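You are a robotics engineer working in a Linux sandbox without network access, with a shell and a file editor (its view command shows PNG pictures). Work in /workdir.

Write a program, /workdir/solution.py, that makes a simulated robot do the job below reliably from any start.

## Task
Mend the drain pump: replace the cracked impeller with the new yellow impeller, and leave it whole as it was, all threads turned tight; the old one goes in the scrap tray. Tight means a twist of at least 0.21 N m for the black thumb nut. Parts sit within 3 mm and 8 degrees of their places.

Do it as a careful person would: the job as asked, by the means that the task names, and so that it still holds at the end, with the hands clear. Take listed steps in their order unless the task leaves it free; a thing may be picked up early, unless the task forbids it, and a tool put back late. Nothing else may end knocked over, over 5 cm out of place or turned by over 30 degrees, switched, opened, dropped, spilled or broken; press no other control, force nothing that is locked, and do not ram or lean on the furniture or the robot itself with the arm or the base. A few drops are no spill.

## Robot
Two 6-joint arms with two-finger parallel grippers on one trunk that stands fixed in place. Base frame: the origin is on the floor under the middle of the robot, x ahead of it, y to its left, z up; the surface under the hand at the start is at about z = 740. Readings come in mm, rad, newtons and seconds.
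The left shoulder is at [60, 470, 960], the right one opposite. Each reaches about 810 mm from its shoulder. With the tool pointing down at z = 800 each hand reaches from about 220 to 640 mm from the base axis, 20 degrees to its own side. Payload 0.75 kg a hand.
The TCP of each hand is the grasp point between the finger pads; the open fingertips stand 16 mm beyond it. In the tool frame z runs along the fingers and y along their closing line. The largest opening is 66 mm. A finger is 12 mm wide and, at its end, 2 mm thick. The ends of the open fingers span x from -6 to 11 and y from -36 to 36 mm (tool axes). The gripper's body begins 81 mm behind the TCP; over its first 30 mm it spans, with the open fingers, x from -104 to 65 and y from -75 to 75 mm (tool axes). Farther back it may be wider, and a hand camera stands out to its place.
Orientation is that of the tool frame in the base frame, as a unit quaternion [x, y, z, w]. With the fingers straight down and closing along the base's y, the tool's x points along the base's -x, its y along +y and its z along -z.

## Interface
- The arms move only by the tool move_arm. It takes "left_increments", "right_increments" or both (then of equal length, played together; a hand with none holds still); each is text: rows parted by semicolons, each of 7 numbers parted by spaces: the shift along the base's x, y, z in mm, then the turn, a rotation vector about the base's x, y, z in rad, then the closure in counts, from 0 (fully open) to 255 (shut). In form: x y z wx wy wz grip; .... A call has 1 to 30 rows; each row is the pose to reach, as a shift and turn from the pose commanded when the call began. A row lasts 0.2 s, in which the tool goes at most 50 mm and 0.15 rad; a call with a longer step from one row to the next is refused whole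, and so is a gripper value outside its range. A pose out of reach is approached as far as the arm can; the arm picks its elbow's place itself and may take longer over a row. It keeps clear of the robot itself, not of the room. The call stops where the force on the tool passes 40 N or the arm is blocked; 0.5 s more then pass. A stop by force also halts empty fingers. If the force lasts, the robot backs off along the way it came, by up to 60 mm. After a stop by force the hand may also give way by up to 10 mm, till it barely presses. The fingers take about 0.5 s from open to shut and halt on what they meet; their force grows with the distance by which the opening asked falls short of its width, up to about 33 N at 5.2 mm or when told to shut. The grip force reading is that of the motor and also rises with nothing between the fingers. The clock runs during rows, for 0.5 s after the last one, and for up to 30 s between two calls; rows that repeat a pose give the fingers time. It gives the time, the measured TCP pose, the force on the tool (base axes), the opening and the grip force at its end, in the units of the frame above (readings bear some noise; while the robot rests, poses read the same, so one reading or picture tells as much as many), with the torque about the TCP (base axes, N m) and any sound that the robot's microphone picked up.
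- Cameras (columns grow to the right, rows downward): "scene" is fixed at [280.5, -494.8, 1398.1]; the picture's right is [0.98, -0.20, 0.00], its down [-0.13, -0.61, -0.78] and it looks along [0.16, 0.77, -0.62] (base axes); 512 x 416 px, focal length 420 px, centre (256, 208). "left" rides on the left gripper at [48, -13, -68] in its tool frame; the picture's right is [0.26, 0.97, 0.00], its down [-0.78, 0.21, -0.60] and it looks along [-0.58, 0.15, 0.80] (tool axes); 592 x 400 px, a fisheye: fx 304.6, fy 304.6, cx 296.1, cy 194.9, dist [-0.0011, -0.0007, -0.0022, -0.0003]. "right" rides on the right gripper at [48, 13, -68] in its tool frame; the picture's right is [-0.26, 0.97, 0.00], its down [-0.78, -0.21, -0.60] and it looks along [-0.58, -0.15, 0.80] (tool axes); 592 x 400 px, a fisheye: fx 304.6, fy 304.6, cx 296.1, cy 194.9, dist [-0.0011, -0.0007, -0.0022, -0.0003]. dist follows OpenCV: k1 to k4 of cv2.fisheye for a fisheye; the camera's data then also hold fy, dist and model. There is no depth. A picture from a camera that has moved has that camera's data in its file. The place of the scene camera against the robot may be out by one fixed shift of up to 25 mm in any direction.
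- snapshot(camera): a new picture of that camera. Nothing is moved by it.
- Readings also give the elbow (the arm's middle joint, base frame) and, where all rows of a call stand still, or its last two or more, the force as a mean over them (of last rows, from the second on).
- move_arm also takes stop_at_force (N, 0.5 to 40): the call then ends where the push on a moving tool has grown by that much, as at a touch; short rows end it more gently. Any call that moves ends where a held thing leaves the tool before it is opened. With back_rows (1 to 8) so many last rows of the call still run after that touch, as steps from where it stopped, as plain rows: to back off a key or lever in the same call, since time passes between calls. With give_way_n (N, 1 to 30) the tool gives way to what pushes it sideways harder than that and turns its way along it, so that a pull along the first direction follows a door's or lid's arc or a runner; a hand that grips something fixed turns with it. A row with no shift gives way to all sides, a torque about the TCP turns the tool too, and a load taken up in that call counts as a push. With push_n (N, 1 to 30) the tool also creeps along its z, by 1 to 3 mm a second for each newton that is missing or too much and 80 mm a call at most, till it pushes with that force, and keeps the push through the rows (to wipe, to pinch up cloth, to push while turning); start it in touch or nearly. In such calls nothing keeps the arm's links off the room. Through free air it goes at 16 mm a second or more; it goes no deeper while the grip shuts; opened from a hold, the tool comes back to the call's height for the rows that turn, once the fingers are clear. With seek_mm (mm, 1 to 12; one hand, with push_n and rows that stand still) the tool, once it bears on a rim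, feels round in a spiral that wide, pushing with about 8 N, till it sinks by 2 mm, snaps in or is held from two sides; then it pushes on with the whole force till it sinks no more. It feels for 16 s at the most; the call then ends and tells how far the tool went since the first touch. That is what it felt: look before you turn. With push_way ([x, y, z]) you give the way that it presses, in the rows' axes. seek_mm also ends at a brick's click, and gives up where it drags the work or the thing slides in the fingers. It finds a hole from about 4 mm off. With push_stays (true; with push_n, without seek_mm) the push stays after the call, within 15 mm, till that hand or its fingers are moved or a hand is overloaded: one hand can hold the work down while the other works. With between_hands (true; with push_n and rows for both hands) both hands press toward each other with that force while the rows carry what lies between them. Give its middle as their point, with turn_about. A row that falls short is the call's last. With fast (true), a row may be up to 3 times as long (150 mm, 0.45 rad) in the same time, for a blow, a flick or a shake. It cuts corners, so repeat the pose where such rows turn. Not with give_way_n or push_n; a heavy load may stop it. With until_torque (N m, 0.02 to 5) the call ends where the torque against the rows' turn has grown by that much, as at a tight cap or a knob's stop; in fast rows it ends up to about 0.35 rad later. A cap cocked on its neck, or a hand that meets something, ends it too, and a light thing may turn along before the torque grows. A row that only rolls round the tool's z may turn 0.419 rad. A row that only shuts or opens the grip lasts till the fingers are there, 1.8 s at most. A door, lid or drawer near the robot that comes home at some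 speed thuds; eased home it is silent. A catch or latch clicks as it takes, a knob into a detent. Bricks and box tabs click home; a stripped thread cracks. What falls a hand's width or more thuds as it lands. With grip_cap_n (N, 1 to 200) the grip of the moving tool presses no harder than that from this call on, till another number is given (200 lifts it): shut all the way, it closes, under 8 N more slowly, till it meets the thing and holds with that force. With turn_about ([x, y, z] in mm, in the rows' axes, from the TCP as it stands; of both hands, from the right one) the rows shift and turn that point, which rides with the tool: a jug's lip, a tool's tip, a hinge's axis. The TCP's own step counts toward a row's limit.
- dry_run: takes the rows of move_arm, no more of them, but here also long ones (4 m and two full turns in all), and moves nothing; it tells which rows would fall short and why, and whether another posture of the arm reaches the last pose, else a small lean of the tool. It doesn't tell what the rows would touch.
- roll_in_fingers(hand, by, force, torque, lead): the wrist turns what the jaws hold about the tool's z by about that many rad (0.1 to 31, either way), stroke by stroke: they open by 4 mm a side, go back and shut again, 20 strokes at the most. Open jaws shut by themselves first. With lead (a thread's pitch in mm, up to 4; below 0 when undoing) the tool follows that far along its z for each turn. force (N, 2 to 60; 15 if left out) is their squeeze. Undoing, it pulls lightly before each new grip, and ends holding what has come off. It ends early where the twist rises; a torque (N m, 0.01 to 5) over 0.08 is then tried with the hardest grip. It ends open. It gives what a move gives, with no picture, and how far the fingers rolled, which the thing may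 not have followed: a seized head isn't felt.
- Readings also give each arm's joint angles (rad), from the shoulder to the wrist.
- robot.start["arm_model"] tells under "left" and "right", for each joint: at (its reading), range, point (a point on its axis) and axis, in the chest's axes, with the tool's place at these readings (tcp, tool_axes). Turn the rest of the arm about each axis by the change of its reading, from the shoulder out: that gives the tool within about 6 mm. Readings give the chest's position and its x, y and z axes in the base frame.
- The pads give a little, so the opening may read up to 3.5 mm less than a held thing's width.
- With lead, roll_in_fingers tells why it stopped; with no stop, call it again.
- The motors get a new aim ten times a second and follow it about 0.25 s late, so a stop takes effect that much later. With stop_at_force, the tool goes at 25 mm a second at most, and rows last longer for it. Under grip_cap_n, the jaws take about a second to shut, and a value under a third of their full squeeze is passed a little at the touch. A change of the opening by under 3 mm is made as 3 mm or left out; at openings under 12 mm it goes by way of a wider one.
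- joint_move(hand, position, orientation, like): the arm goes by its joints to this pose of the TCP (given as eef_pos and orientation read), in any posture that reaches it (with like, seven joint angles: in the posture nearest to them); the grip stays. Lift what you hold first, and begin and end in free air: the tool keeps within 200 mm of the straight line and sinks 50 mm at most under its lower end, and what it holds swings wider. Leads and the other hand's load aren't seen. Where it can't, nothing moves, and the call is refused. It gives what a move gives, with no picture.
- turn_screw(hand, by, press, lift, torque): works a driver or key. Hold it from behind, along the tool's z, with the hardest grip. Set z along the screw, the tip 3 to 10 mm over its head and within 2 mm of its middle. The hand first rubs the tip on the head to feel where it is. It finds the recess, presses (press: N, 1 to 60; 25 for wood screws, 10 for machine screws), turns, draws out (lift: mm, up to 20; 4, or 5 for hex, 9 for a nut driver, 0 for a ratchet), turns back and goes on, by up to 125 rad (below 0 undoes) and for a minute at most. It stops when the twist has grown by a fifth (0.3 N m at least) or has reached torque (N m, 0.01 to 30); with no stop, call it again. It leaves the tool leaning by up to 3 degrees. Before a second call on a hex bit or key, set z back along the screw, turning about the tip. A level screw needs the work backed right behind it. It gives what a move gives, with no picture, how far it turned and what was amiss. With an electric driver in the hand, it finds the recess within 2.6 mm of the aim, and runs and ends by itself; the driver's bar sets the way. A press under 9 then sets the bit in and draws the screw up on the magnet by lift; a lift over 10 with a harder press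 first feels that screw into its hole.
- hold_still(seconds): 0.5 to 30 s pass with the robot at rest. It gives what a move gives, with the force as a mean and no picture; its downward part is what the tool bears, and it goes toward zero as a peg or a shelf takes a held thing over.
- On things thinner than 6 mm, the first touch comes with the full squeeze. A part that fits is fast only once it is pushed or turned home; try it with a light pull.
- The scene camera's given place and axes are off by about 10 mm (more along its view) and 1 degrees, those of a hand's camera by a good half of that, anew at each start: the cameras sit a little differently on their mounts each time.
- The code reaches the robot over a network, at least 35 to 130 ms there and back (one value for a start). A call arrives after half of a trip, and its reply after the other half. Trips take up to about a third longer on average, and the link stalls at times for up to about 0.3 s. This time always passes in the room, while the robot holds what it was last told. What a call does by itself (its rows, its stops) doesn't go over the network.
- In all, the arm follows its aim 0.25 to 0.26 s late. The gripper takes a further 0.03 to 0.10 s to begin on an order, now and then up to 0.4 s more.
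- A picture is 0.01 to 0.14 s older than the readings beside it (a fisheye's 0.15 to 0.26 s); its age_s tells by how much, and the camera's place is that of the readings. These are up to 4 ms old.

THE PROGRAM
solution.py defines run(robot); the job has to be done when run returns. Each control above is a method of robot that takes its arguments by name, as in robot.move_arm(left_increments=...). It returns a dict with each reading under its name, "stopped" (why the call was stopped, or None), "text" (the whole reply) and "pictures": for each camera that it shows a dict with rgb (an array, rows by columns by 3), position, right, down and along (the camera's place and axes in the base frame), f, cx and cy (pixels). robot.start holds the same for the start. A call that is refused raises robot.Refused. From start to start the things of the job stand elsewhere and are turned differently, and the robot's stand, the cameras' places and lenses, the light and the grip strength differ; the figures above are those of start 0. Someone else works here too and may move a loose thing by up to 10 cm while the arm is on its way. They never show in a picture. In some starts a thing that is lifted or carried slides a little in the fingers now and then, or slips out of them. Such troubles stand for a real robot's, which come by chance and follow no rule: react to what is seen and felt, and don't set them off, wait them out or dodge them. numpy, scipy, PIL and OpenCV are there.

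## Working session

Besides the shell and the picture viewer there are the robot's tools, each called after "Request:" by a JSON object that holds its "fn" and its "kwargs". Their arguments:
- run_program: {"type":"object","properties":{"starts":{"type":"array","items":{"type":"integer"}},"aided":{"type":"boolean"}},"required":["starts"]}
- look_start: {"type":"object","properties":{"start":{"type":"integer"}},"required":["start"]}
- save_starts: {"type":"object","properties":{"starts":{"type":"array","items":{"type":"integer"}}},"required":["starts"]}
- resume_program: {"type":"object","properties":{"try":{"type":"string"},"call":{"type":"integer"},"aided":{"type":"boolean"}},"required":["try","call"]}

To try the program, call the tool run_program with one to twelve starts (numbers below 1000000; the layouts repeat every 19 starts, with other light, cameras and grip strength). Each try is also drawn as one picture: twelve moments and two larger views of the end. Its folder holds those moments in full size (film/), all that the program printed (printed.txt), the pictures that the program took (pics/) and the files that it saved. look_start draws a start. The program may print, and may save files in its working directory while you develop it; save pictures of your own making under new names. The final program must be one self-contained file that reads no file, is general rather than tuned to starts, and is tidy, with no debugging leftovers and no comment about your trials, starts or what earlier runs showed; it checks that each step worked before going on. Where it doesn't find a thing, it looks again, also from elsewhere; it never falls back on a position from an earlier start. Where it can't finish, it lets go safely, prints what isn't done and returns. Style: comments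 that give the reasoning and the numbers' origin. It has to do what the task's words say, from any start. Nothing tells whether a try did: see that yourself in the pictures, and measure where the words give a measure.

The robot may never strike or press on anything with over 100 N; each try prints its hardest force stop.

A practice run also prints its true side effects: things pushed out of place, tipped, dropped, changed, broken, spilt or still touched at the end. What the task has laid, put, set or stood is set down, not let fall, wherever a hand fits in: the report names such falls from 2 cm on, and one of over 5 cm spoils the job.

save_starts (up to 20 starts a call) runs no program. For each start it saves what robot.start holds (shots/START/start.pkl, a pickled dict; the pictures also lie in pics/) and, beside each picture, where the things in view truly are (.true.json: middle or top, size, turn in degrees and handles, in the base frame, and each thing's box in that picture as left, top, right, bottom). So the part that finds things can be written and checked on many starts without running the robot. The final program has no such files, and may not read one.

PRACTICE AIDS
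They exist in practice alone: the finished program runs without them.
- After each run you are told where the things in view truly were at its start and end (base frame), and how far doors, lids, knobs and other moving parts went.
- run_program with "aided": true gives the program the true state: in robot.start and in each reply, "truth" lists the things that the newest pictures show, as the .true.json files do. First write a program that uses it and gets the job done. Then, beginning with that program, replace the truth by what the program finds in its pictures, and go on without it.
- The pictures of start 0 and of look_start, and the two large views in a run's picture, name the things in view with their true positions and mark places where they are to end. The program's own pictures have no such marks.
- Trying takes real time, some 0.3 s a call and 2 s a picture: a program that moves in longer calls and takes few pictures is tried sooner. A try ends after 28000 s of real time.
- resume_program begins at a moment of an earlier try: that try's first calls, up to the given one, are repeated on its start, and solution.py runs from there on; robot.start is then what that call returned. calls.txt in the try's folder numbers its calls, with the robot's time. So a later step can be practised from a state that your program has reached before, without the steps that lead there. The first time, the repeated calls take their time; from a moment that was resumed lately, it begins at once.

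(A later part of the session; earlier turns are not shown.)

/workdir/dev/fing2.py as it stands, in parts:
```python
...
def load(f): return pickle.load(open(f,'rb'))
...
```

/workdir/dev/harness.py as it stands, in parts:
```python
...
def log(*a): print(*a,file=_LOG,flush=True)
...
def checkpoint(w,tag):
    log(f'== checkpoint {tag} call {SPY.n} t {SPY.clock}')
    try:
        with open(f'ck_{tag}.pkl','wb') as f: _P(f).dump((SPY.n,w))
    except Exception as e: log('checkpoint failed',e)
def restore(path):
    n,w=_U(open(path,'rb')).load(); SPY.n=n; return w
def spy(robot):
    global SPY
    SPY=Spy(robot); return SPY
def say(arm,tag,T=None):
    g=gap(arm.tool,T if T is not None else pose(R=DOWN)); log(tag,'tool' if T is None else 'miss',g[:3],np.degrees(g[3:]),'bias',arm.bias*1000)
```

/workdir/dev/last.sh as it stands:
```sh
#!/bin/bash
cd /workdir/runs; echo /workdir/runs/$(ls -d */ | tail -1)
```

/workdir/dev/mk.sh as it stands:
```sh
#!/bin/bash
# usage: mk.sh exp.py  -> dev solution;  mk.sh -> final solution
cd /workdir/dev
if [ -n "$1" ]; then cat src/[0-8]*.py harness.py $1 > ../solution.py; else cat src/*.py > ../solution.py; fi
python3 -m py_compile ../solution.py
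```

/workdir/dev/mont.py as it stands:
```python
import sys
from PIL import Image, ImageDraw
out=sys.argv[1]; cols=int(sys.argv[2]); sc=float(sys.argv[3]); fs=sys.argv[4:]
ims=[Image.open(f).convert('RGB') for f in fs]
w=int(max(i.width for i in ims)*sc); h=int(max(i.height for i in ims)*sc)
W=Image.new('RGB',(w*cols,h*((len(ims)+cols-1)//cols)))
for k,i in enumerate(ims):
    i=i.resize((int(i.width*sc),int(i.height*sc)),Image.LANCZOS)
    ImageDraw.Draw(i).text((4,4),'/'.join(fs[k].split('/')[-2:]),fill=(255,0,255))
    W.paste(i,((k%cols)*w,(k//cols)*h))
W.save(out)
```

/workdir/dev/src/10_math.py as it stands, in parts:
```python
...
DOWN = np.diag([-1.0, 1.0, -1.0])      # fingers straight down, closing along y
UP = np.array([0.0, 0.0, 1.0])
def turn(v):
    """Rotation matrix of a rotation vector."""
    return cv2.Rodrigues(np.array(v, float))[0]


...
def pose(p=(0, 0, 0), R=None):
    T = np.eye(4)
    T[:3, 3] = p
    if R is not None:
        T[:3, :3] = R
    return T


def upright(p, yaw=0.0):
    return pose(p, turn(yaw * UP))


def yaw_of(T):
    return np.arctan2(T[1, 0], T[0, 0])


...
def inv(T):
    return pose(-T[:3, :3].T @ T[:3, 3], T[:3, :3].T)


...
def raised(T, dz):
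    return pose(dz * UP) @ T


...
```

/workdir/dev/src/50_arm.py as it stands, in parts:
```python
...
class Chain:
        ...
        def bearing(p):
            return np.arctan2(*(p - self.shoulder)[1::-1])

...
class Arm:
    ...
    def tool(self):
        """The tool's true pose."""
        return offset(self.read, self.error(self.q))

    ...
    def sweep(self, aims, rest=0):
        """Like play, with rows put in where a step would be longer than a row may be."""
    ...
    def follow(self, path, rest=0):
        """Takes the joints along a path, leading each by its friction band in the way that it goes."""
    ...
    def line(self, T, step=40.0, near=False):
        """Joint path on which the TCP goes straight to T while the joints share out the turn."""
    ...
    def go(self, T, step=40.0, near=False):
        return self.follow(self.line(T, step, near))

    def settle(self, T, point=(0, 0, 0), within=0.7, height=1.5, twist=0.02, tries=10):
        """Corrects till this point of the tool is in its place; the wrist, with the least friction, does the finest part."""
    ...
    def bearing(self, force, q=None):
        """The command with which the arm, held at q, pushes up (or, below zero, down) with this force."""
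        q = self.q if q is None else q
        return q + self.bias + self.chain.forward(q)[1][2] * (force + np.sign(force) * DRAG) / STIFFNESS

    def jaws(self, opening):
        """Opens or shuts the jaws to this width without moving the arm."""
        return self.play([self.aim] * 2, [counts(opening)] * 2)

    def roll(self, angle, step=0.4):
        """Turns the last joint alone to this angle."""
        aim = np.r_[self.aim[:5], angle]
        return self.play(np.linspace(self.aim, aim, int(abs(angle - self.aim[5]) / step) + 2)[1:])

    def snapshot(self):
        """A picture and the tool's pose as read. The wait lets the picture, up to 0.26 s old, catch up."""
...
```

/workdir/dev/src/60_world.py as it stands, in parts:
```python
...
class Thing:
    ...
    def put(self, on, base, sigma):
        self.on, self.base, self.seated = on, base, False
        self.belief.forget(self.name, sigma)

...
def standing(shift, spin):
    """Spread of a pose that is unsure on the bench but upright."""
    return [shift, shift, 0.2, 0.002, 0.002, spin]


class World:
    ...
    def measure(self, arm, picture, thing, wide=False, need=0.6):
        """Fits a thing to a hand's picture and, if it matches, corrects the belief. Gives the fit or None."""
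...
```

View /tmp/m.png

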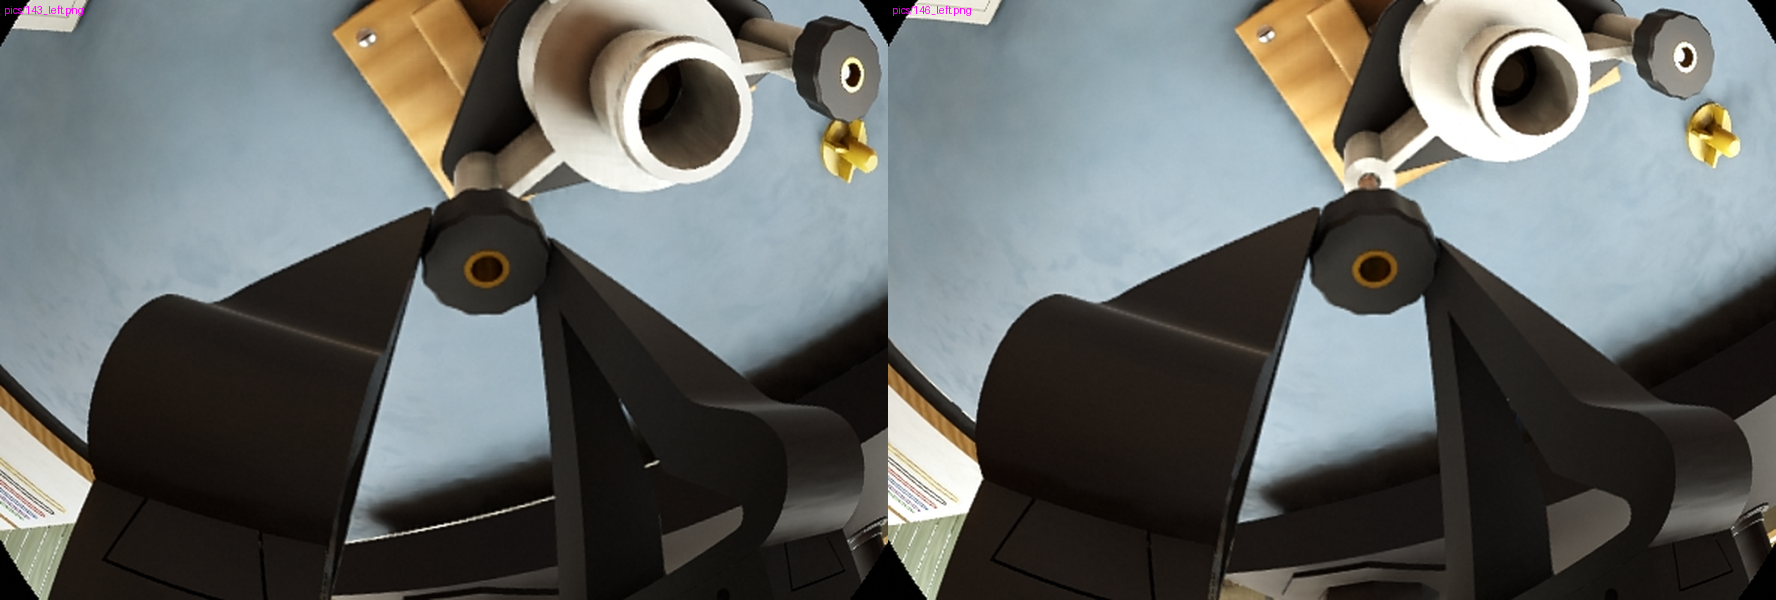

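```bash
cd /workdir/dev; cat > e5.py <<'E'
def tr(name): return [(t['centre'],t['yaw'],t['tilt'],t['foot_top_z']) for t in SPY.truth if name in t['name']]
def lag(a,tag): log(tag,'lag',(a.aim-a.q)*1000,'bias',a.bias*1000)
def facing(yaw): return turn(yaw*UP)@DOWN
def attach(arm,thing):
    thing.put(arm,inv(arm.tool)@thing.pose,[1.5,1.5,2,0.04,0.04,0.03]); arm.held=thing
def detach(arm,on=None):
    t=arm.held; T=t.pose
    t.put(None,upright([*T[:2,3],740],yaw_of(T)),standing(2,0.05)); arm.held=None
def approach(w,arm,thing,h,yaw,opening,target=None):
    G=lambda dz: pose(thing.pose[:3,3]+[0,0,h+dz],facing(yaw))
    arm.go(G(40)); arm.jaws(opening); w.measure(arm,arm.snapshot(),target or thing)
    arm.go(G(2),step=10,near=True); say(arm,'go',G(0)); w.measure(arm,arm.snapshot(),target or thing)
    log(arm.settle(G(0))); say(arm,'settled',G(0))
def set_down(w,arm,xy,opening):
    t=arm.held
    G=lambda dz: upright([*xy,740+dz],yaw_of(t.pose))@inv(t.local)
    arm.go(pose([*xy,arm.tool[2,3]],arm.tool[:3,:3]),near=True)
    arm.go(G(15),near=True); w.measure(arm,arm.snapshot(),t)
    path=arm.line(G(0),4,True); arm.follow(path); log('z',t.pose[2,3])
    arm.sweep([arm.bearing(-2,path[-1])],rest=1); log('z',t.pose[2,3])
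    arm.sweep([arm.bearing(-4,path[-1])],rest=1); log('z',t.pose[2,3])
    arm.sweep([arm.bearing(0)]); arm.jaws(opening); detach(arm); w.measure(arm,arm.snapshot(),t)
    arm.go(raised(arm.tool,50),step=12,near=True); w.measure(arm,arm.snapshot(),t); log(tr(t.name.split()[-1]))
def unscrew(w,L,nut):
    for i in range(20):
        L.jaws(0); L.roll(2.9); z=L.tool[2,3]; L.sweep([L.bearing(2.5)],rest=1); log('rise',i,L.tool[2,3]-z, L.tool[2,3]-nut.pose[2,3])
        if L.tool[2,3]-z>3: break
        L.sweep([L.bearing(0)]); L.jaws(38); L.roll(-2.9)
def run(robot):
    robot=spy(robot); w=restore('/workdir/runs/010_start4/ck_c.pkl'); L,R=w.left,w.right
    n=w.nuts[0]; n.put(L,pose([0,0,27],DOWN),[1.5,1.5,3,0.04,0.04,0.03]); L.held=n
    w.measure(L,L.snapshot(),n)
    L.roll(0.5)
    set_down(w,L,[400,400],40)
    L.go(raised(L.tool,100))
    n=w.nuts[1]
    approach(w,L,n,22,-2.9-0.65,40,w.pump); lag(L,''); log(L.q)
    unscrew(w,L,n)
    attach(L,n); n.base=pose([0,0,22],DOWN)
    L.go(raised(L.tool,35),step=8,near=True); w.measure(L,L.snapshot(),n); log(tr('nut'))
    L.roll(0.6)
    set_down(w,L,[470,400],40)
    L.go(raised(L.tool,100))
    h=w.housing
    approach(w,L,h,52,0,46,w.pump)
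    checkpoint(w,'d')
    L.jaws(0); attach(L,h); w.measure(L,L.snapshot(),h)
    for i in range(6):
        L.go(raised(L.tool,10),step=5,near=True); w.measure(L,L.snapshot(),h); log(tr('housing'))
    set_down(w,L,[400,500],46)
    L.go(raised(L.tool,60))
    w.old.put(w.pump,pose([0,0,82]),[0.3,0.3,0.3,0.01,0.01,0.1])
    P=w.pump.pose
    for d,Rm in (([-20,0,170],DOWN),([0,0,140],facing(0.8)),([0,0,140],facing(-0.8)),([-60,0,140],turn([0,-0.5,0])@DOWN),([0,40,150],facing(-1.6)),([0,0,150],facing(-2.6))):
        L.go(P@pose(d,Rm)); w.measure(L,L.snapshot(),w.pump)
    log(tr('impeller'))
    checkpoint(w,'e')
E
./mk.sh e5.py
```

```text
(no output)
```

Request:
{"fn": "resume_program", "kwargs": {"try": "010_start4", "call": 121, "aided": true}}

```text
start 4: the program ran to its end; ended at 350 s after 160 calls; force stops 0; side effects: none; picture: runs/011_start4/film.png
truly, at the start (base frame, mm): yellow impeller middle [367.0, 51.0, 754.0], turned 63.0 degrees; pump housing middle [506.0, 200.0, 846.0], turned -90.0 degrees; black thumb nut middle [478.0, 254.0, 856.0], turned -90.0 degrees; black thumb nut middle [478.0, 146.0, 856.0], turned -90.0 degrees; drain scrap top [428.0, -159.0, 744.0], turned -90.0 degrees; scrap tray middle [428.0, -159.0, 755.0], turned -90.0 degrees
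truly, at the end (base frame, mm): yellow impeller middle [367.0, 51.0, 754.0], turned 63.0 degrees; pump housing middle [418.0, 502.0, 768.0], turned -89.0 degrees; black thumb nut middle [401.0, 403.0, 748.0], turned -77.0 degrees; black thumb nut middle [474.0, 402.0, 748.0], turned -76.0 degrees; cracked impeller middle [490.0, 200.0, 836.0], turned -90.0 degrees; drain scrap top [428.0, -159.0, 744.0], turned -90.0 degrees; pump leaflet middle [802.0, 220.0, 873.0], turned -77.0 degrees; scrap tray middle [428.0, -159.0, 755.0], turned -90.0 degrees
```

```bash
cd /workdir; d=$(dev/last.sh); echo $d; cat $d/log.txt | cut -c1-200 | sed 's/move_arm l  //'; ls $d/fit
```

```text
/workdir/runs/011_start4/
    fit/0123_001 share 0.74 n 46 surprise 1.9
    meas first thumb nut change [ 2.48 -0.   -2.32] [-0.42  0.71 -0.3 ] at [482.49 248.6  887.65] [ -1.36  -0.93 133.63] in hand [ 2.48 -0.   24.68] [-0.42  0.71 -0.3 ]
  #124 152.5 p[482.8, 251.9, 915.6] w26.1 g33.5 F[0.4, -0.3, -2.0] T[0.04, -0.03, 0.06]  
  #125 154.2 p[400.3, 402.9, 917.8] w26.1 g33.7 F[4.3, -0.4, -0.8] T[-0.06, -0.05, 0.06]  
  #126 155.6 p[402.9, 401.1, 779.0] w26.1 g32.6 F[0.8, -0.4, 1.7] T[0.0, 0.04, 0.06]  
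    fit/0128_002 share 0.75 n 48 surprise 0.8
    meas first thumb nut change [ 0.36 -0.14 -0.3 ] [ 0.36  1.08 -0.18] at [399.46 399.37 754.21] [-0.32  1.21 -2.84] in hand [ 2.84 -0.14 24.39] [-0.07  1.78 -0.48]
  #129 158.1 p[403.0, 401.4, 764.8] w26.1 g33.1 F[0.5, -1.4, 13.0] T[0.1, 0.32, 0.01]  
z 741.0493379905153
  #130 159.1 p[403.1, 401.4, 764.8] w26.1 g32.7 F[-2.6, 0.6, 14.9] T[0.12, 0.19, -0.01]  
z 741.0537456129019
  #131 160.1 p[403.1, 401.3, 764.8] w26.1 g33.1 F[-0.5, 0.7, 16.4] T[0.12, 0.14, 0.01]  
z 741.0538546843618
  #132 160.9 p[403.1, 401.3, 764.9] w26.1 g32.9 F[-0.7, 0.1, 5.6] T[0.17, 0.2, 0.06]  
  #133 162.5 p[403.1, 401.6, 764.9] w40.3 g0.1 F[-0.2, 0.7, 0.3] T[-0.03, 0.0, -0.07]  
    fit/0135_003 share 0.66 n 55 surprise 1.2
    meas first thumb nut change [ 0.04 -0.67 -1.16] [-0.01  0.06 -0.43] at [400.61 400.46 740.04] [ 0.    0.01 -2.43]
  #136 165.2 p[404.7, 402.2, 815.0] w40.3 g0.1 F[-1.6, 0.5, -3.0] T[-0.03, -0.03, -0.03]  
    fit/0138_004 share 0.90 n 56 surprise 1.0
    meas first thumb nut change [-0.29  0.24 -0.36] [-0.02  0.01 -0.07] at [400.58 400.48 740.05] [ 0.    0.01 -2.39]
[([401.0, 403.0, 748.0], -77.0, 0, [740.0, 757.0]), ([478.0, 146.0, 856.0], -90.0, 0, [848.0, 865.0])]
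  #139 167.6 p[405.1, 402.9, 914.6] w40.3 g0.2 F[-0.3, 0.2, -4.8] T[-0.04, -0.02, -0.03]  
  #140 173.4 p[477.2, 144.6, 904.3] w40.3 g0.1 F[-8.7, 7.3, -1.5] T[-0.08, -0.01, 0.08]  
  #141 174.4 p[477.5, 144.5, 904.4] w40.3 g0.0 F[-8.9, 7.1, -1.4] T[-0.11, 0.01, 0.06]  
    fit/0143_005 share 0.90 n 274 surprise 1.2
    meas pump change [0.09 0.45 0.41] [-0.13 -0.07  0.04] at [488.2  197.3  739.95] [ 0.03 -0.09 -0.21]
  #144 177.0 p[477.8, 144.4, 870.8] w40.3 g0.0 F[0.5, -0.7, 2.8] T[0.11, 0.03, 0.08]  
go miss [-0.92 -0.33  1.05] [ 0.43  0.23 -0.44] bias [ -1.05 -21.95  -5.82   0.26  -3.31  -3.48]
    fit/0146_006 share 0.84 n 272 surprise 1.1
    meas pump change [-0.4   0.2  -0.05] [-0.06 -0.05 -0.05] at [488.14 197.3  739.95] [ 0.03 -0.08 -0.24]
  #147 179.2 p[478.1, 144.5, 868.2] w40.3 g0.0 F[2.9, -1.7, 2.9] T[0.02, 0.11, -0.06]  
  #148 180.2 p[477.4, 144.0, 868.0] w40.3 g0.0 F[8.8, -6.7, -1.5] T[0.12, 0.0, -0.08]  
  #149 181.1 p[478.4, 144.1, 868.3] w40.3 g0.1 F[9.3, -8.5, -1.8] T[0.03, 0.07, -0.04]  
  #150 182.1 p[478.4, 144.0, 868.9] w40.3 g0.1 F[8.2, -7.0, -1.6] T[-0.03, -0.08, 0.0]  
  #151 183.1 p[478.8, 146.3, 869.3] w40.3 g0.0 F[8.8, -8.2, -0.4] T[0.03, 0.05, -0.07]  
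  #152 184.1 p[479.3, 144.9, 869.0] w40.3 g0.0 F[6.3, -5.2, -0.9] T[0.06, 0.02, -0.02]  
  #153 185.1 p[479.5, 144.7, 869.0] w40.3 g0.1 F[7.4, -6.7, -1.2] T[0.1, -0.02, -0.04]  
  #154 186.1 p[476.8, 145.1, 869.6] w40.3 g0.1 F[2.4, -1.8, -2.2] T[-0.06, -0.02, -0.04]  
  #155 187.0 p[478.4, 145.2, 869.4] w40.3 g0.0 F[3.5, -3.7, -1.8] T[0.01, 0.08, 0.06]  
True
settled miss [-0.    0.38 -0.48] [-0.18 -0.04  0.09] bias [ -1.05 -21.95  -5.82   0.26  -3.31  -3.48]
 lag [ -5.13 -33.2   -7.13   1.83  -3.62  -0.72] bias [ -1.05 -21.95  -5.82   0.26  -3.31  -3.48]
[ 0.67  0.7   1.14 -0.03  1.29 -2.82]
  #156 188.2 p[478.5, 144.6, 869.6] w26.7 g33.1 F[4.0, -3.5, 0.1] T[-0.05, 0.02, -0.03]  
  #157 191.8 p[478.4, 144.8, 870.1] w26.7 g33.0 F[0.9, -0.9, -0.1] T[0.17, -0.25, -0.12]  
  #158 192.8 p[478.4, 144.7, 870.2] w26.7 g32.8 F[0.3, -0.2, -4.7] T[-0.2, 0.1, 0.1]  
rise 0 0.09803774090664774 22.323556100669975
  #159 193.5 p[478.4, 144.7, 870.2] w26.7 g33.0 F[0.9, 0.3, -0.8] T[-0.09, 0.19, 0.01]  
  #160 194.5 p[479.2, 144.4, 870.4] w37.7 g0.2 F[3.4, -2.0, 0.8] T[0.0, 0.05, 0.01]  
  #161 198.1 p[478.7, 145.3, 870.7] w37.7 g0.1 F[-3.2, 1.8, -1.0] T[-0.01, -0.03, 0.11]  
  #162 199.3 p[478.0, 144.9, 870.7] w26.7 g33.4 F[0.6, 0.2, -0.6] T[-0.15, 0.15, 0.01]  
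  #163 202.8 p[478.4, 144.9, 871.2] w26.7 g32.8 F[1.2, -1.7, 3.4] T[0.12, -0.22, -0.13]  
  #164 203.8 p[478.1, 144.8, 871.4] w26.7 g33.1 F[-3.8, 2.7, -10.6] T[-0.13, -0.18, 0.1]  
rise 1 0.17348541269745965 23.483443712207304
  #165 204.6 p[478.2, 144.9, 871.3] w26.7 g33.3 F[2.1, -1.4, -1.3] T[0.1, -0.03, 0.04]  
  #166 205.8 p[478.4, 144.7, 871.3] w37.7 g0.1 F[3.9, -2.0, 0.2] T[0.02, 0.07, 0.04]  
  #167 209.4 p[479.3, 144.3, 871.7] w37.7 g0.1 F[3.7, -2.7, 0.6] T[0.09, -0.01, 0.09]  
  #168 210.6 p[479.2, 144.3, 871.7] w26.7 g33.4 F[0.3, 0.0, -0.2] T[-0.03, -0.06, 0.12]  
  #169 214.2 p[479.1, 143.9, 872.3] w26.4 g33.6 F[5.6, -5.3, 2.7] T[0.11, 0.18, -0.1]  
  #170 215.1 p[479.1, 143.8, 872.4] w26.4 g32.8 F[2.7, -3.4, -6.1] T[-0.06, 0.11, 0.11]  
rise 2 0.09653698987096959 24.46817491576394
  #171 215.9 p[479.1, 143.8, 872.4] w26.4 g32.7 F[2.8, -1.7, -1.1] T[-0.05, 0.04, 0.02]  
  #172 217.1 p[479.4, 143.6, 872.4] w38.6 g0.0 F[3.1, -2.3, -0.5] T[0.08, 0.09, 0.03]  
  #173 220.7 p[478.2, 144.2, 871.6] w38.6 g0.1 F[-0.2, -0.1, -0.9] T[0.03, 0.02, 0.06]  
  #174 221.9 p[479.1, 144.4, 871.6] w26.4 g32.8 F[-3.4, 3.1, -0.6] T[-0.09, -0.04, 0.07]  
  #175 225.4 p[479.0, 144.1, 872.4] w26.4 g32.6 F[-2.0, 0.6, 2.1] T[0.04, 0.19, -0.1]  
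  #176 226.4 p[479.0, 144.0, 872.4] w26.4 g32.7 F[-0.3, 0.2, -7.4] T[-0.09, 0.08, 0.14]  
rise 3 0.0005518973568996444 24.45436524423303
  #177 227.2 p[479.0, 144.0, 872.4] w26.4 g33.6 F[-0.7, 0.3, -1.1] T[-0.04, 0.05, -0.04]  
  #178 228.4 p[479.2, 143.8, 872.4] w38.3 g0.1 F[0.6, -1.0, -0.3] T[0.01, 0.04, 0.02]  
  #179 232.0 p[480.1, 143.2, 872.3] w38.3 g0.0 F[5.0, -3.7, 0.4] T[-0.02, 0.03, 0.07]  
  #180 233.1 p[480.6, 143.5, 872.3] w26.4 g32.9 F[-0.7, 0.0, -0.8] T[0.05, -0.07, 0.09]  
  #181 236.7 p[479.6, 142.8, 873.3] w26.4 g33.2 F[-2.3, 1.8, 0.0] T[0.11, 0.12, -0.07]  
  #182 237.7 p[479.6, 142.7, 873.3] w26.4 g32.8 F[0.4, -0.3, -6.9] T[0.02, 0.06, 0.07]  
rise 4 0.0020523568379076096 25.33765029508163
  #183 238.5 p[479.7, 142.7, 873.3] w26.4 g33.6 F[1.9, -1.0, -0.4] T[0.04, 0.26, 0.02]  
  #184 239.6 p[479.9, 142.5, 873.3] w38.3 g0.2 F[3.0, -2.1, 0.1] T[0.06, 0.08, 0.04]  
  #185 243.2 p[480.0, 142.7, 873.3] w38.3 g0.0 F[0.1, -0.7, -1.2] T[-0.01, 0.08, 0.06]  
  #186 244.4 p[480.8, 143.4, 873.7] w26.4 g32.9 F[-0.7, -0.5, -0.1] T[0.1, -0.05, 0.08]  
  #187 248.0 p[479.6, 142.6, 874.1] w26.4 g33.3 F[-2.7, 1.4, 1.3] T[0.13, -0.01, -0.07]  
  #188 249.0 p[479.4, 142.6, 874.3] w26.4 g32.5 F[-5.0, 3.7, -11.3] T[-0.15, -0.05, 0.11]  
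rise 5 0.18354247789886813 26.304787443546843
  #189 249.8 p[479.4, 142.6, 874.2] w26.4 g32.9 F[-4.0, 3.2, -3.1] T[-0.02, 0.1, 0.02]  
  #190 251.1 p[479.5, 142.6, 874.2] w38.3 g0.0 F[-3.9, 3.6, -1.5] T[-0.09, -0.03, -0.01]  
  #191 254.7 p[480.1, 143.0, 873.7] w38.3 g0.0 F[-0.8, 1.2, -0.8] T[-0.1, -0.05, 0.09]  
  #192 255.9 p[480.6, 143.7, 873.7] w26.4 g32.8 F[4.2, -2.6, 0.1] T[0.06, 0.09, 0.06]  
  #193 259.5 p[479.3, 142.9, 874.1] w26.4 g32.8 F[-5.2, 3.4, -0.1] T[0.0, -0.03, -0.11]  
  #194 260.5 p[479.9, 142.4, 877.4] w26.4 g32.9 F[-2.6, 0.3, -5.9] T[-0.09, -0.01, 0.07]  
rise 6 3.2926282723990425 29.386238819205914
  #195 262.1 p[480.4, 142.5, 909.5] w26.4 g33.5 F[-0.2, -0.2, -2.8] T[-0.07, -0.03, 0.05]  
    fit/0197_007 share 0.12 n 7 surprise 0.8
    fit/0197_008 share 0.89 n 47 surprise 2.1
    meas second thumb nut change [-1.64 -0.19 -2.36] [0.92 2.93 0.13] at [477.24 142.4  889.84] [ -5.4   -0.11 122.79] in hand [-1.64 -0.19 19.64] [0.92 2.93 0.13]
[([401.0, 403.0, 748.0], -77.0, 0, [740.0, 757.0]), ([479.0, 146.0, 898.0], 56.0, 2, [889.0, 907.0])]
  #198 265.3 p[480.7, 142.4, 912.1] w26.4 g32.6 F[0.6, -1.3, -2.6] T[-0.01, -0.05, 0.07]  
  #199 267.3 p[471.1, 403.4, 915.4] w26.4 g32.8 F[7.9, -1.2, -0.6] T[0.0, 0.1, 0.09]  
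  #200 268.7 p[467.7, 400.5, 774.8] w26.4 g33.9 F[1.5, 0.1, 2.1] T[0.0, 0.04, -0.04]  
    fit/0202_009 share 0.85 n 52 surprise 0.5
    meas second thumb nut change [ 0.19 -0.1  -0.16] [0.33 0.5  0.03] at [469.96 399.62 754.3 ] [-0.21  0.49 -8.08] in hand [-1.44 -0.29 19.49] [1.25 3.43 0.16]
  #203 271.2 p[468.2, 401.1, 760.4] w26.4 g32.8 F[1.5, 0.4, 5.7] T[0.01, 0.13, -0.05]  
z 740.6791237135355
  #204 272.2 p[468.4, 401.2, 760.3] w26.4 g32.8 F[0.3, 0.6, 12.5] T[-0.05, 0.06, 0.03]  
z 740.5846605225805
  #205 273.2 p[468.4, 401.2, 760.3] w26.4 g33.2 F[1.7, 0.6, 14.1] T[0.01, 0.2, 0.0]  
z 740.5861090281899
  #206 274.0 p[468.9, 400.7, 760.7] w26.4 g33.6 F[0.9, -0.3, -0.8] T[0.08, 0.12, -0.01]  
  #207 275.1 p[469.9, 400.8, 760.7] w40.3 g0.1 F[-0.2, 0.6, -1.5] T[-0.04, -0.04, -0.03]  
    fit/0209_010 share 0.60 n 48 surprise 0.5
    meas second thumb nut change [-1.26 -0.26  0.1 ] [0.03 0.01 0.39] at [472.71 399.86 740.  ] [-0.    0.01 -8.38]
  #210 277.9 p[472.0, 401.6, 811.5] w40.3 g0.0 F[-1.2, 1.5, -4.8] T[-0.04, -0.05, 0.0]  
    fit/0212_011 share 0.85 n 51 surprise 0.7
    meas second thumb nut change [-0.07  0.35 -0.13] [-0.04  0.02 -0.21] at [472.74 399.93 740.01] [-0.    0.01 -8.17]
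[([401.0, 403.0, 748.0], -77.0, 0, [740.0, 757.0]), ([474.0, 402.0, 748.0], -76.0, 0, [740.0, 757.0])]
  #213 280.3 p[471.9, 401.5, 912.0] w40.3 g0.1 F[-0.9, -0.5, -4.4] T[0.04, -0.05, 0.05]  
  #214 282.1 p[488.2, 199.3, 907.5] w40.3 g0.1 F[-8.4, 5.7, -1.2] T[0.01, -0.05, -0.11]  
  #215 283.2 p[489.0, 198.5, 908.4] w46.4 g0.1 F[-7.6, 6.2, -0.5] T[-0.09, -0.03, -0.08]  
    fit/0217_012 share 0.97 n 357 surprise 1.2
    meas pump change [ 0.47  0.03 -0.01] [-0.01  0.16 -0.01] at [487.66 197.42 739.95] [ 0.02 -0.08 -0.21]
  #218 285.8 p[492.3, 200.6, 870.8] w46.4 g0.1 F[1.6, -0.4, 2.3] T[0.08, 0.06, -0.03]  
go miss [1.79 1.48 0.82] [0.31 0.38 0.32] bias [ -3.25 -20.08  -9.51  -1.62  -1.51   4.63]
    fit/0220_013 share 0.97 n 372 surprise 0.9
    meas pump change [ 0.29  0.01 -0.22] [-0.04  0.04 -0.03] at [487.61 197.38 739.95] [ 0.02 -0.07 -0.22]
  #221 288.0 p[492.0, 200.6, 868.7] w46.4 g0.1 F[7.1, -3.7, -1.9] T[0.02, -0.05, -0.05]  
  #222 289.0 p[490.2, 200.1, 865.8] w46.4 g0.1 F[9.7, -5.1, -1.4] T[0.08, 0.04, 0.08]  
  #223 290.0 p[489.7, 200.3, 868.4] w46.4 g0.0 F[7.4, -4.5, -1.8] T[-0.09, -0.1, 0.13]  
  #224 291.0 p[489.9, 200.7, 868.5] w46.4 g0.0 F[3.4, -2.5, -2.0] T[-0.06, 0.01, 0.09]  
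  #225 291.9 p[490.4, 200.2, 869.0] w46.4 g0.1 F[2.4, -1.9, -3.4] T[0.01, -0.11, 0.06]  
  #226 292.9 p[489.1, 198.4, 869.0] w46.4 g0.1 F[4.1, -2.1, -2.0] T[0.08, 0.03, 0.0]  
  #227 293.9 p[489.8, 199.2, 868.9] w46.4 g0.2 F[0.7, 0.2, -1.9] T[-0.06, -0.01, 0.07]  
True
settled miss [-0.51  0.18 -1.28] [ 0.06  0.16 -0.03] bias [ -3.25 -20.08  -9.51  -1.62  -1.51   4.63]
== checkpoint d call 227 t 293.9
  #228 295.1 p[490.1, 198.9, 869.0] w29.0 g32.7 F[4.0, -3.0, 0.5] T[0.11, 0.1, -0.03]  
    fit/0230_014 share 0.94 n 205 surprise 0.4
    meas pump housing change [-0.55 -0.32 -0.17] [ 0.19 -0.13 -0.06] at [488.02 197.03 818.15] [-0.16 -0.19 -0.15] in hand [-0.79 -0.17 50.65] [ 0.12 -0.24  0.13]
  #231 297.3 p[490.1, 199.0, 876.4] w29.0 g32.7 F[0.2, -0.3, -3.7] T[-0.01, -0.09, 0.0]  
    fit/0233_015 share 0.95 n 211 surprise 0.2
    meas pump housing change [ 0.01 -0.   -0.02] [-0.01  0.01  0.  ] at [487.87 196.96 826.5 ] [ 0.17  0.21 -0.21] in hand [-0.77 -0.17 50.64] [ 0.11 -0.23  0.13]
[([507.0, 200.0, 854.0], -90.0, 0, [826.0, 883.0])]
  #234 299.6 p[490.1, 199.0, 883.8] w29.0 g33.1 F[0.1, 0.9, -4.8] T[-0.04, -0.09, -0.02]  
    fit/0236_016 share 0.95 n 210 surprise 0.1
    meas pump housing change [ 0.   -0.   -0.01] [0. 0. 0.] at [487.5  197.32 833.03] [ 0.16  0.23 -0.25] in hand [-0.77 -0.17 50.63] [ 0.11 -0.23  0.13]
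[([507.0, 200.0, 861.0], -90.0, 0, [833.0, 889.0])]
  #237 302.0 p[489.3, 199.2, 891.2] w29.0 g32.2 F[1.8, 0.3, -4.2] T[-0.07, -0.12, -0.05]  
    fit/0239_017 share 0.95 n 212 surprise 0.1
    meas pump housing change [-0. -0. -0.] [0. 0. 0.] at [486.59 197.69 840.54] [ 0.39  0.26 -0.17] in hand [-0.77 -0.17 50.63] [ 0.11 -0.22  0.13]
[([506.0, 200.0, 868.0], -90.0, 1, [840.0, 897.0])]
  #240 304.4 p[488.9, 199.1, 899.2] w29.0 g32.6 F[0.3, 0.3, -4.8] T[-0.06, -0.13, 0.0]  
    fit/0242_018 share 0.80 n 180 surprise 1.2
    meas pump housing change [-0.03 -0.    0.  ] [-0.   -0.04  0.  ] at [485.84 197.62 848.57] [ 0.48  0.58 -0.23] in hand [-0.8  -0.17 50.63] [ 0.11 -0.27  0.14]
[([505.0, 200.0, 876.0], -90.0, 0, [848.0, 905.0])]
  #243 306.7 p[489.3, 199.1, 906.1] w29.0 g33.1 F[1.8, -2.3, -3.9] T[-0.13, -0.16, -0.08]  
    fit/0245_019 share 0.59 n 132 surprise 0.9
    fit/0245_020 share 0.59 n 132 surprise 0.9
    meas pump housing FAILED
    meas pump housing FAILED
[([505.0, 200.0, 884.0], -90.0, 1, [855.0, 913.0])]
  #246 309.1 p[487.5, 200.1, 913.8] w29.0 g32.6 F[-0.4, -0.3, -4.6] T[-0.03, -0.04, -0.01]  
    fit/0248_021 share 0.49 n 111 surprise 0.6
    fit/0248_022 share 0.49 n 111 surprise 0.6
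    meas pump housing FAILED
    meas pump housing FAILED
[([503.0, 202.0, 891.0], -90.0, 1, [862.0, 920.0])]
  #249 313.2 p[398.4, 504.0, 915.9] w29.0 g32.7 F[6.2, -0.5, -1.0] T[-0.08, 0.07, 0.12]  
  #250 314.6 p[398.8, 500.8, 805.9] w29.0 g32.9 F[0.8, 0.1, 2.6] T[0.06, 0.03, 0.05]  
    fit/0252_023 share 0.48 n 109 surprise 0.6
    fit/0252_024 share 0.48 n 109 surprise 0.6
    meas pump housing FAILED
    meas pump housing FAILED
  #253 317.4 p[399.5, 501.1, 791.5] w29.0 g33.1 F[1.2, -0.7, 6.0] T[0.12, 0.26, 0.07]  
z 740.5676467579931
  #254 318.4 p[400.0, 501.1, 791.1] w29.0 g33.2 F[0.6, 0.0, 9.1] T[-0.01, 0.12, 0.0]  
z 740.170275088638
  #255 319.3 p[400.0, 501.1, 791.1] w29.0 g32.7 F[0.4, 0.4, 11.2] T[-0.13, 0.05, 0.07]  
z 740.170275088638
  #256 320.1 p[400.4, 501.2, 791.1] w29.0 g33.3 F[-0.4, -0.8, 1.8] T[0.25, 0.19, 0.12]  
  #257 321.3 p[401.3, 500.6, 791.2] w45.8 g0.1 F[1.5, 0.1, -0.9] T[0.06, 0.06, 0.06]  
    fit/0259_025 share 0.98 n 216 surprise 1.2
    meas pump housing change [ 0.99  0.6  -0.44] [-0.14 -0.09 -0.16] at [401.2  499.82 740.04] [ 0.06 -0.03  0.49]
  #260 324.1 p[401.5, 502.0, 842.2] w45.8 g0.0 F[-1.1, -0.4, -4.3] T[-0.05, -0.06, 0.0]  
    fit/0262_026 share 0.98 n 180 surprise 0.8
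    meas pump housing change [ 0.19  0.06 -0.28] [-0.04  0.    0.02] at [401.13 499.79 740.06] [ 0.07 -0.04  0.49]
[([418.0, 502.0, 768.0], -89.0, 0, [740.0, 796.0])]
  #263 326.2 p[401.2, 502.7, 902.2] w45.8 g0.1 F[-0.6, -0.6, -4.0] T[0.0, -0.02, -0.02]  
  #264 328.4 p[469.0, 198.8, 903.3] w45.8 g0.1 F[-6.4, 4.6, -0.2] T[0.01, -0.03, -0.09]  
    fit/0266_027 share 0.97 n 236 surprise 0.9
    meas pump change [ 0.49 -0.06  0.28] [-0.01  0.06  0.03] at [487.48 197.13 739.91] [ 0.   -0.05 -0.3 ]
  #267 331.6 p[492.3, 201.3, 877.9] w45.8 g0.1 F[-9.2, 5.3, -0.1] T[0.0, -0.02, -0.06]  
    fit/0269_028 share 0.98 n 228 surprise 1.2
    meas pump change [ 0.41 -0.11 -0.32] [-0.05 -0.01  0.04] at [487.46 197.   739.92] [ 0.   -0.05 -0.34]
  #270 336.0 p[490.7, 199.9, 878.6] w45.8 g0.0 F[7.0, -4.3, -2.1] T[0.03, 0.06, 0.07]  
    fit/0272_029 share 0.96 n 221 surprise 0.8
    meas pump change [0.26 0.11 0.17] [0.03 0.06 0.04] at [487.46 197.04 739.92] [ 0.   -0.05 -0.33]
  #273 340.2 p[430.5, 195.6, 884.2] w45.8 g0.1 F[5.4, -4.6, -2.7] T[0.04, 0.06, 0.0]  
    fit/0275_030 share 0.97 n 141 surprise 1.3
    meas pump change [0.08 0.46 0.61] [-0.03 -0.06  0.01] at [487.52 196.94 739.89] [ 0.01 -0.08 -0.35]
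  #276 345.8 p[491.0, 240.6, 887.0] w45.8 g0.3 F[-8.1, 4.1, -0.6] T[0.04, -0.09, 0.05]  
    fit/0278_031 share 0.97 n 234 surprise 0.9
    meas pump change [0.35 0.1  0.14] [ 0.   -0.03 -0.01] at [487.53 197.01 739.89] [ 0.01 -0.08 -0.34]
  #279 349.2 p[489.7, 199.4, 889.1] w45.8 g0.1 F[-8.5, 4.8, -0.3] T[-0.03, -0.06, 0.1]  
    fit/0281_032 share 0.85 n 188 surprise 0.6
    meas pump change [0.31 0.08 0.06] [-0.01  0.02  0.04] at [487.53 197.02 739.89] [ 0.01 -0.08 -0.34]
[([367.0, 51.0, 754.0], 63.0, 0, [740.0, 769.0]), ([490.0, 200.0, 836.0], -90.0, 0, [822.0, 851.0])]
== checkpoint e call 281 t 350.2
0123_001.jpg
0128_002.jpg
0135_003.jpg
0138_004.jpg
0143_005.jpg
0146_006.jpg
0197_007.jpg
0197_008.jpg
0202_009.jpg
0209_010.jpg
0212_011.jpg
0217_012.jpg
0220_013.jpg
0230_014.jpg
0233_015.jpg
0236_016.jpg
0239_017.jpg
0242_018.jpg
0245_019.jpg
0245_020.jpg
0248_021.jpg
0248_022.jpg
0252_023.jpg
0252_024.jpg
0259_025.jpg
0262_026.jpg
0266_027.jpg
0269_028.jpg
0272_029.jpg
0275_030.jpg
0278_031.jpg
0281_032.jpg
```

```bash
cd /workdir/runs/011_start4; python3 /workdir/dev/mont.py /tmp/m.png 3 0.55 fit/0123_001.jpg fit/0135_003.jpg fit/0197_008.jpg fit/0230_014.jpg fit/0242_018.jpg fit/0248_022.jpg fit/0266_027.jpg fit/0269_028.jpg fit/0275_030.jpg
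```

```text
(no output)
```

View /tmp/m.png

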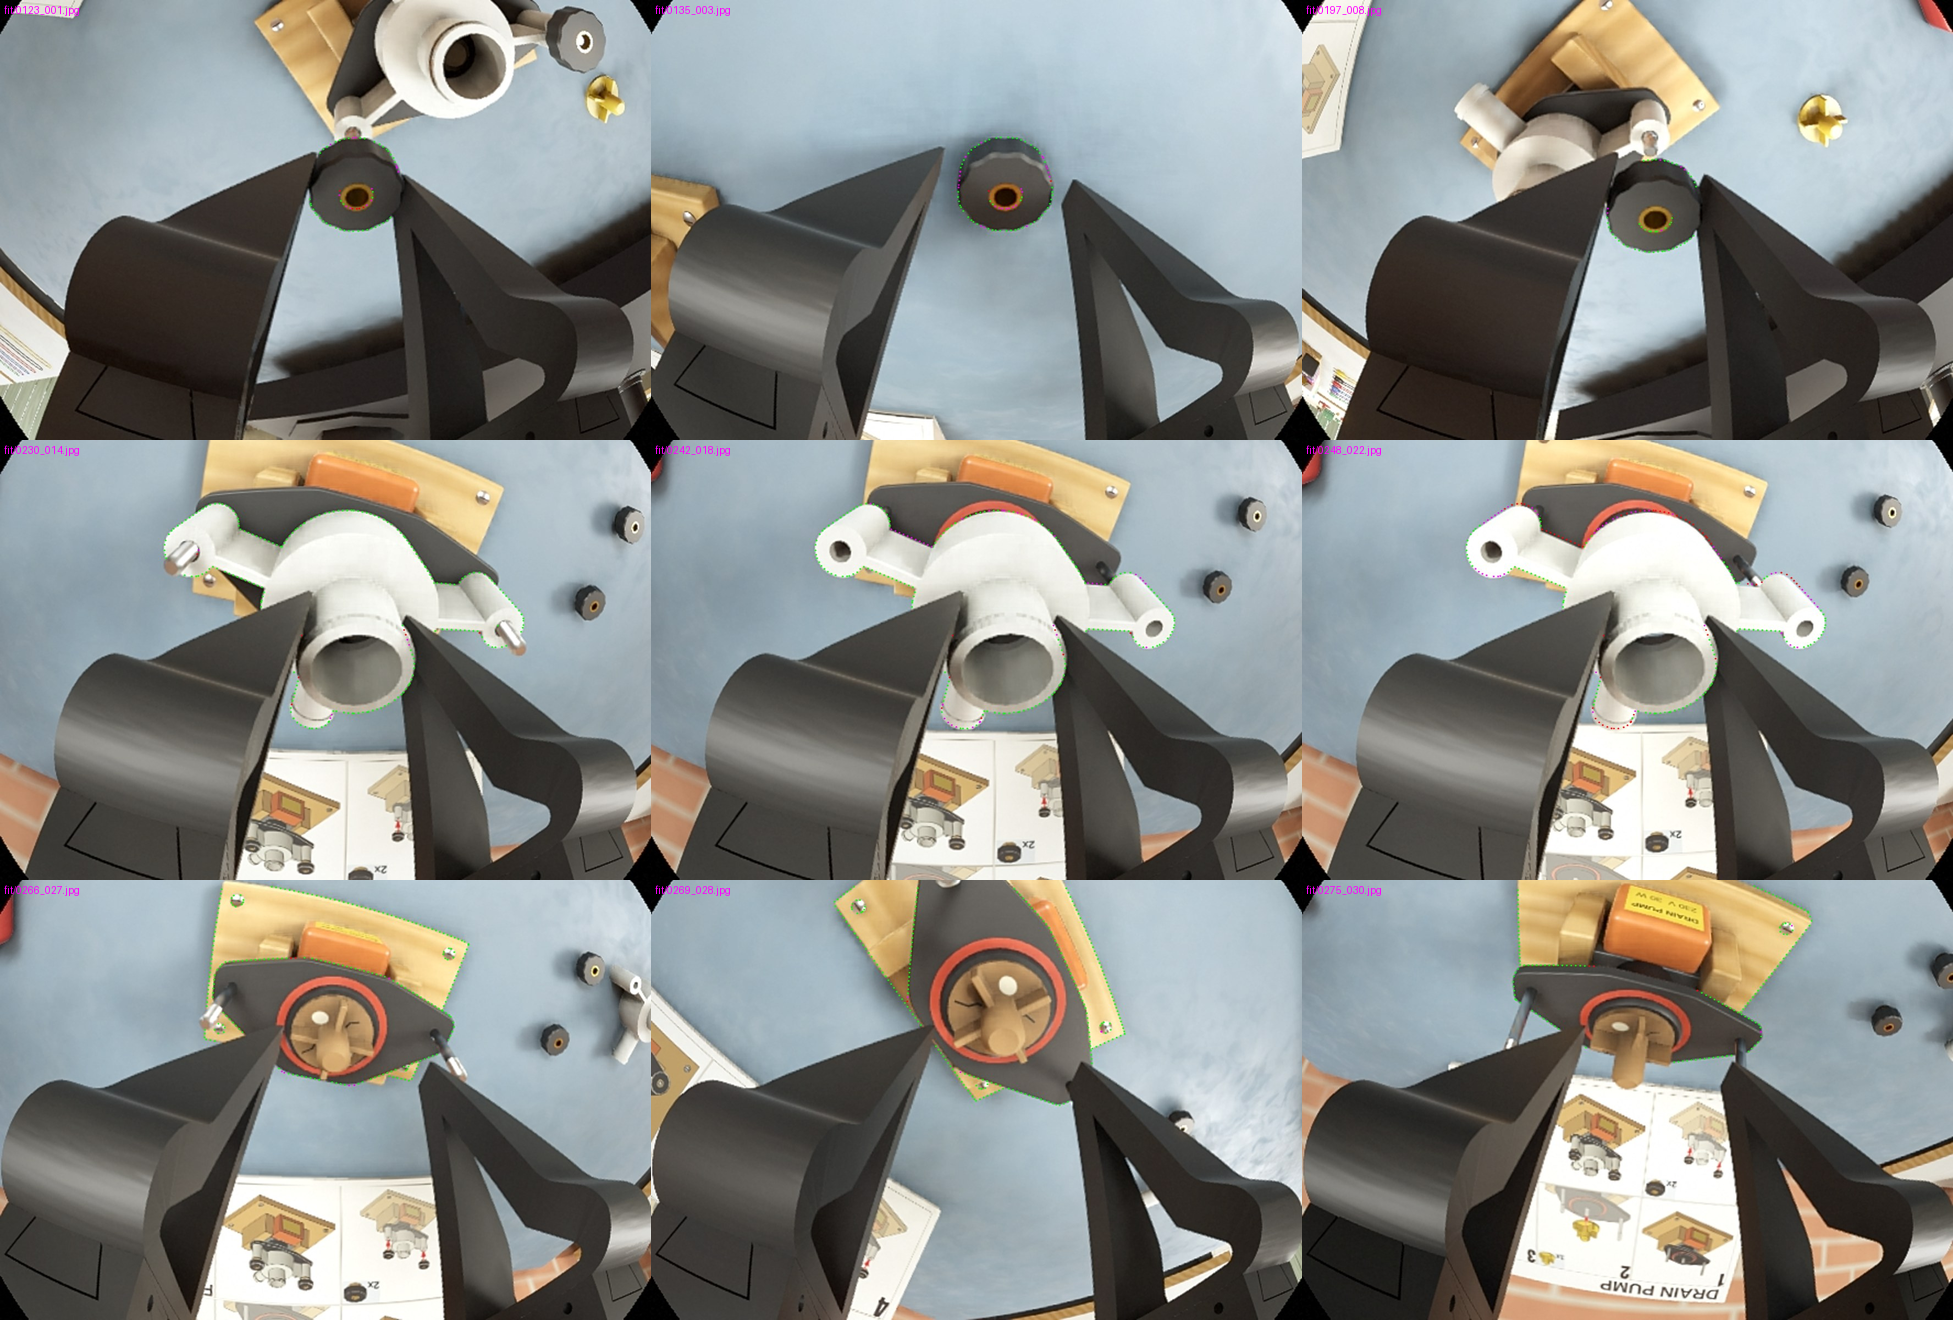

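```bash
cd /workdir/runs/011_start4; cat > /workdir/dev/crop.py <<'E'
import sys,pickle,cv2,numpy as np
# crop.py out cols size scale file:cx:cy ...
out,cols,size,sc=sys.argv[1],int(sys.argv[2]),int(sys.argv[3]),float(sys.argv[4]); T=[]
for a in sys.argv[5:]:
    f,x,y=a.split(':'); im=pickle.load(open(f,'rb'))['pic']['rgb'][:,:,::-1] if f.endswith('pkl') else cv2.imread(f)
    c=cv2.getRectSubPix(np.ascontiguousarray(im),(size,size),(float(x),float(y))); c=cv2.resize(c,None,fx=sc,fy=sc,interpolation=cv2.INTER_CUBIC)
    cv2.putText(c,f[-22:],(2,12),0,.45,(255,0,255),1); T.append(c)
while len(T)%cols: T.append(T[0]*0)
cv2.imwrite(out,np.vstack([np.hstack(T[i:i+cols]) for i in range(0,len(T),cols)]))
E
python3 /workdir/dev/crop.py /tmp/m.png 3 160 4 obs/0266_027.pkl:300:135 obs/0269_028.pkl:316:115 obs/0272_029.pkl:300:115 obs/0275_030.pkl:305:145 obs/0278_031.pkl:300:150 obs/0281_032.pkl:300:120
```

```text
(no output)
```

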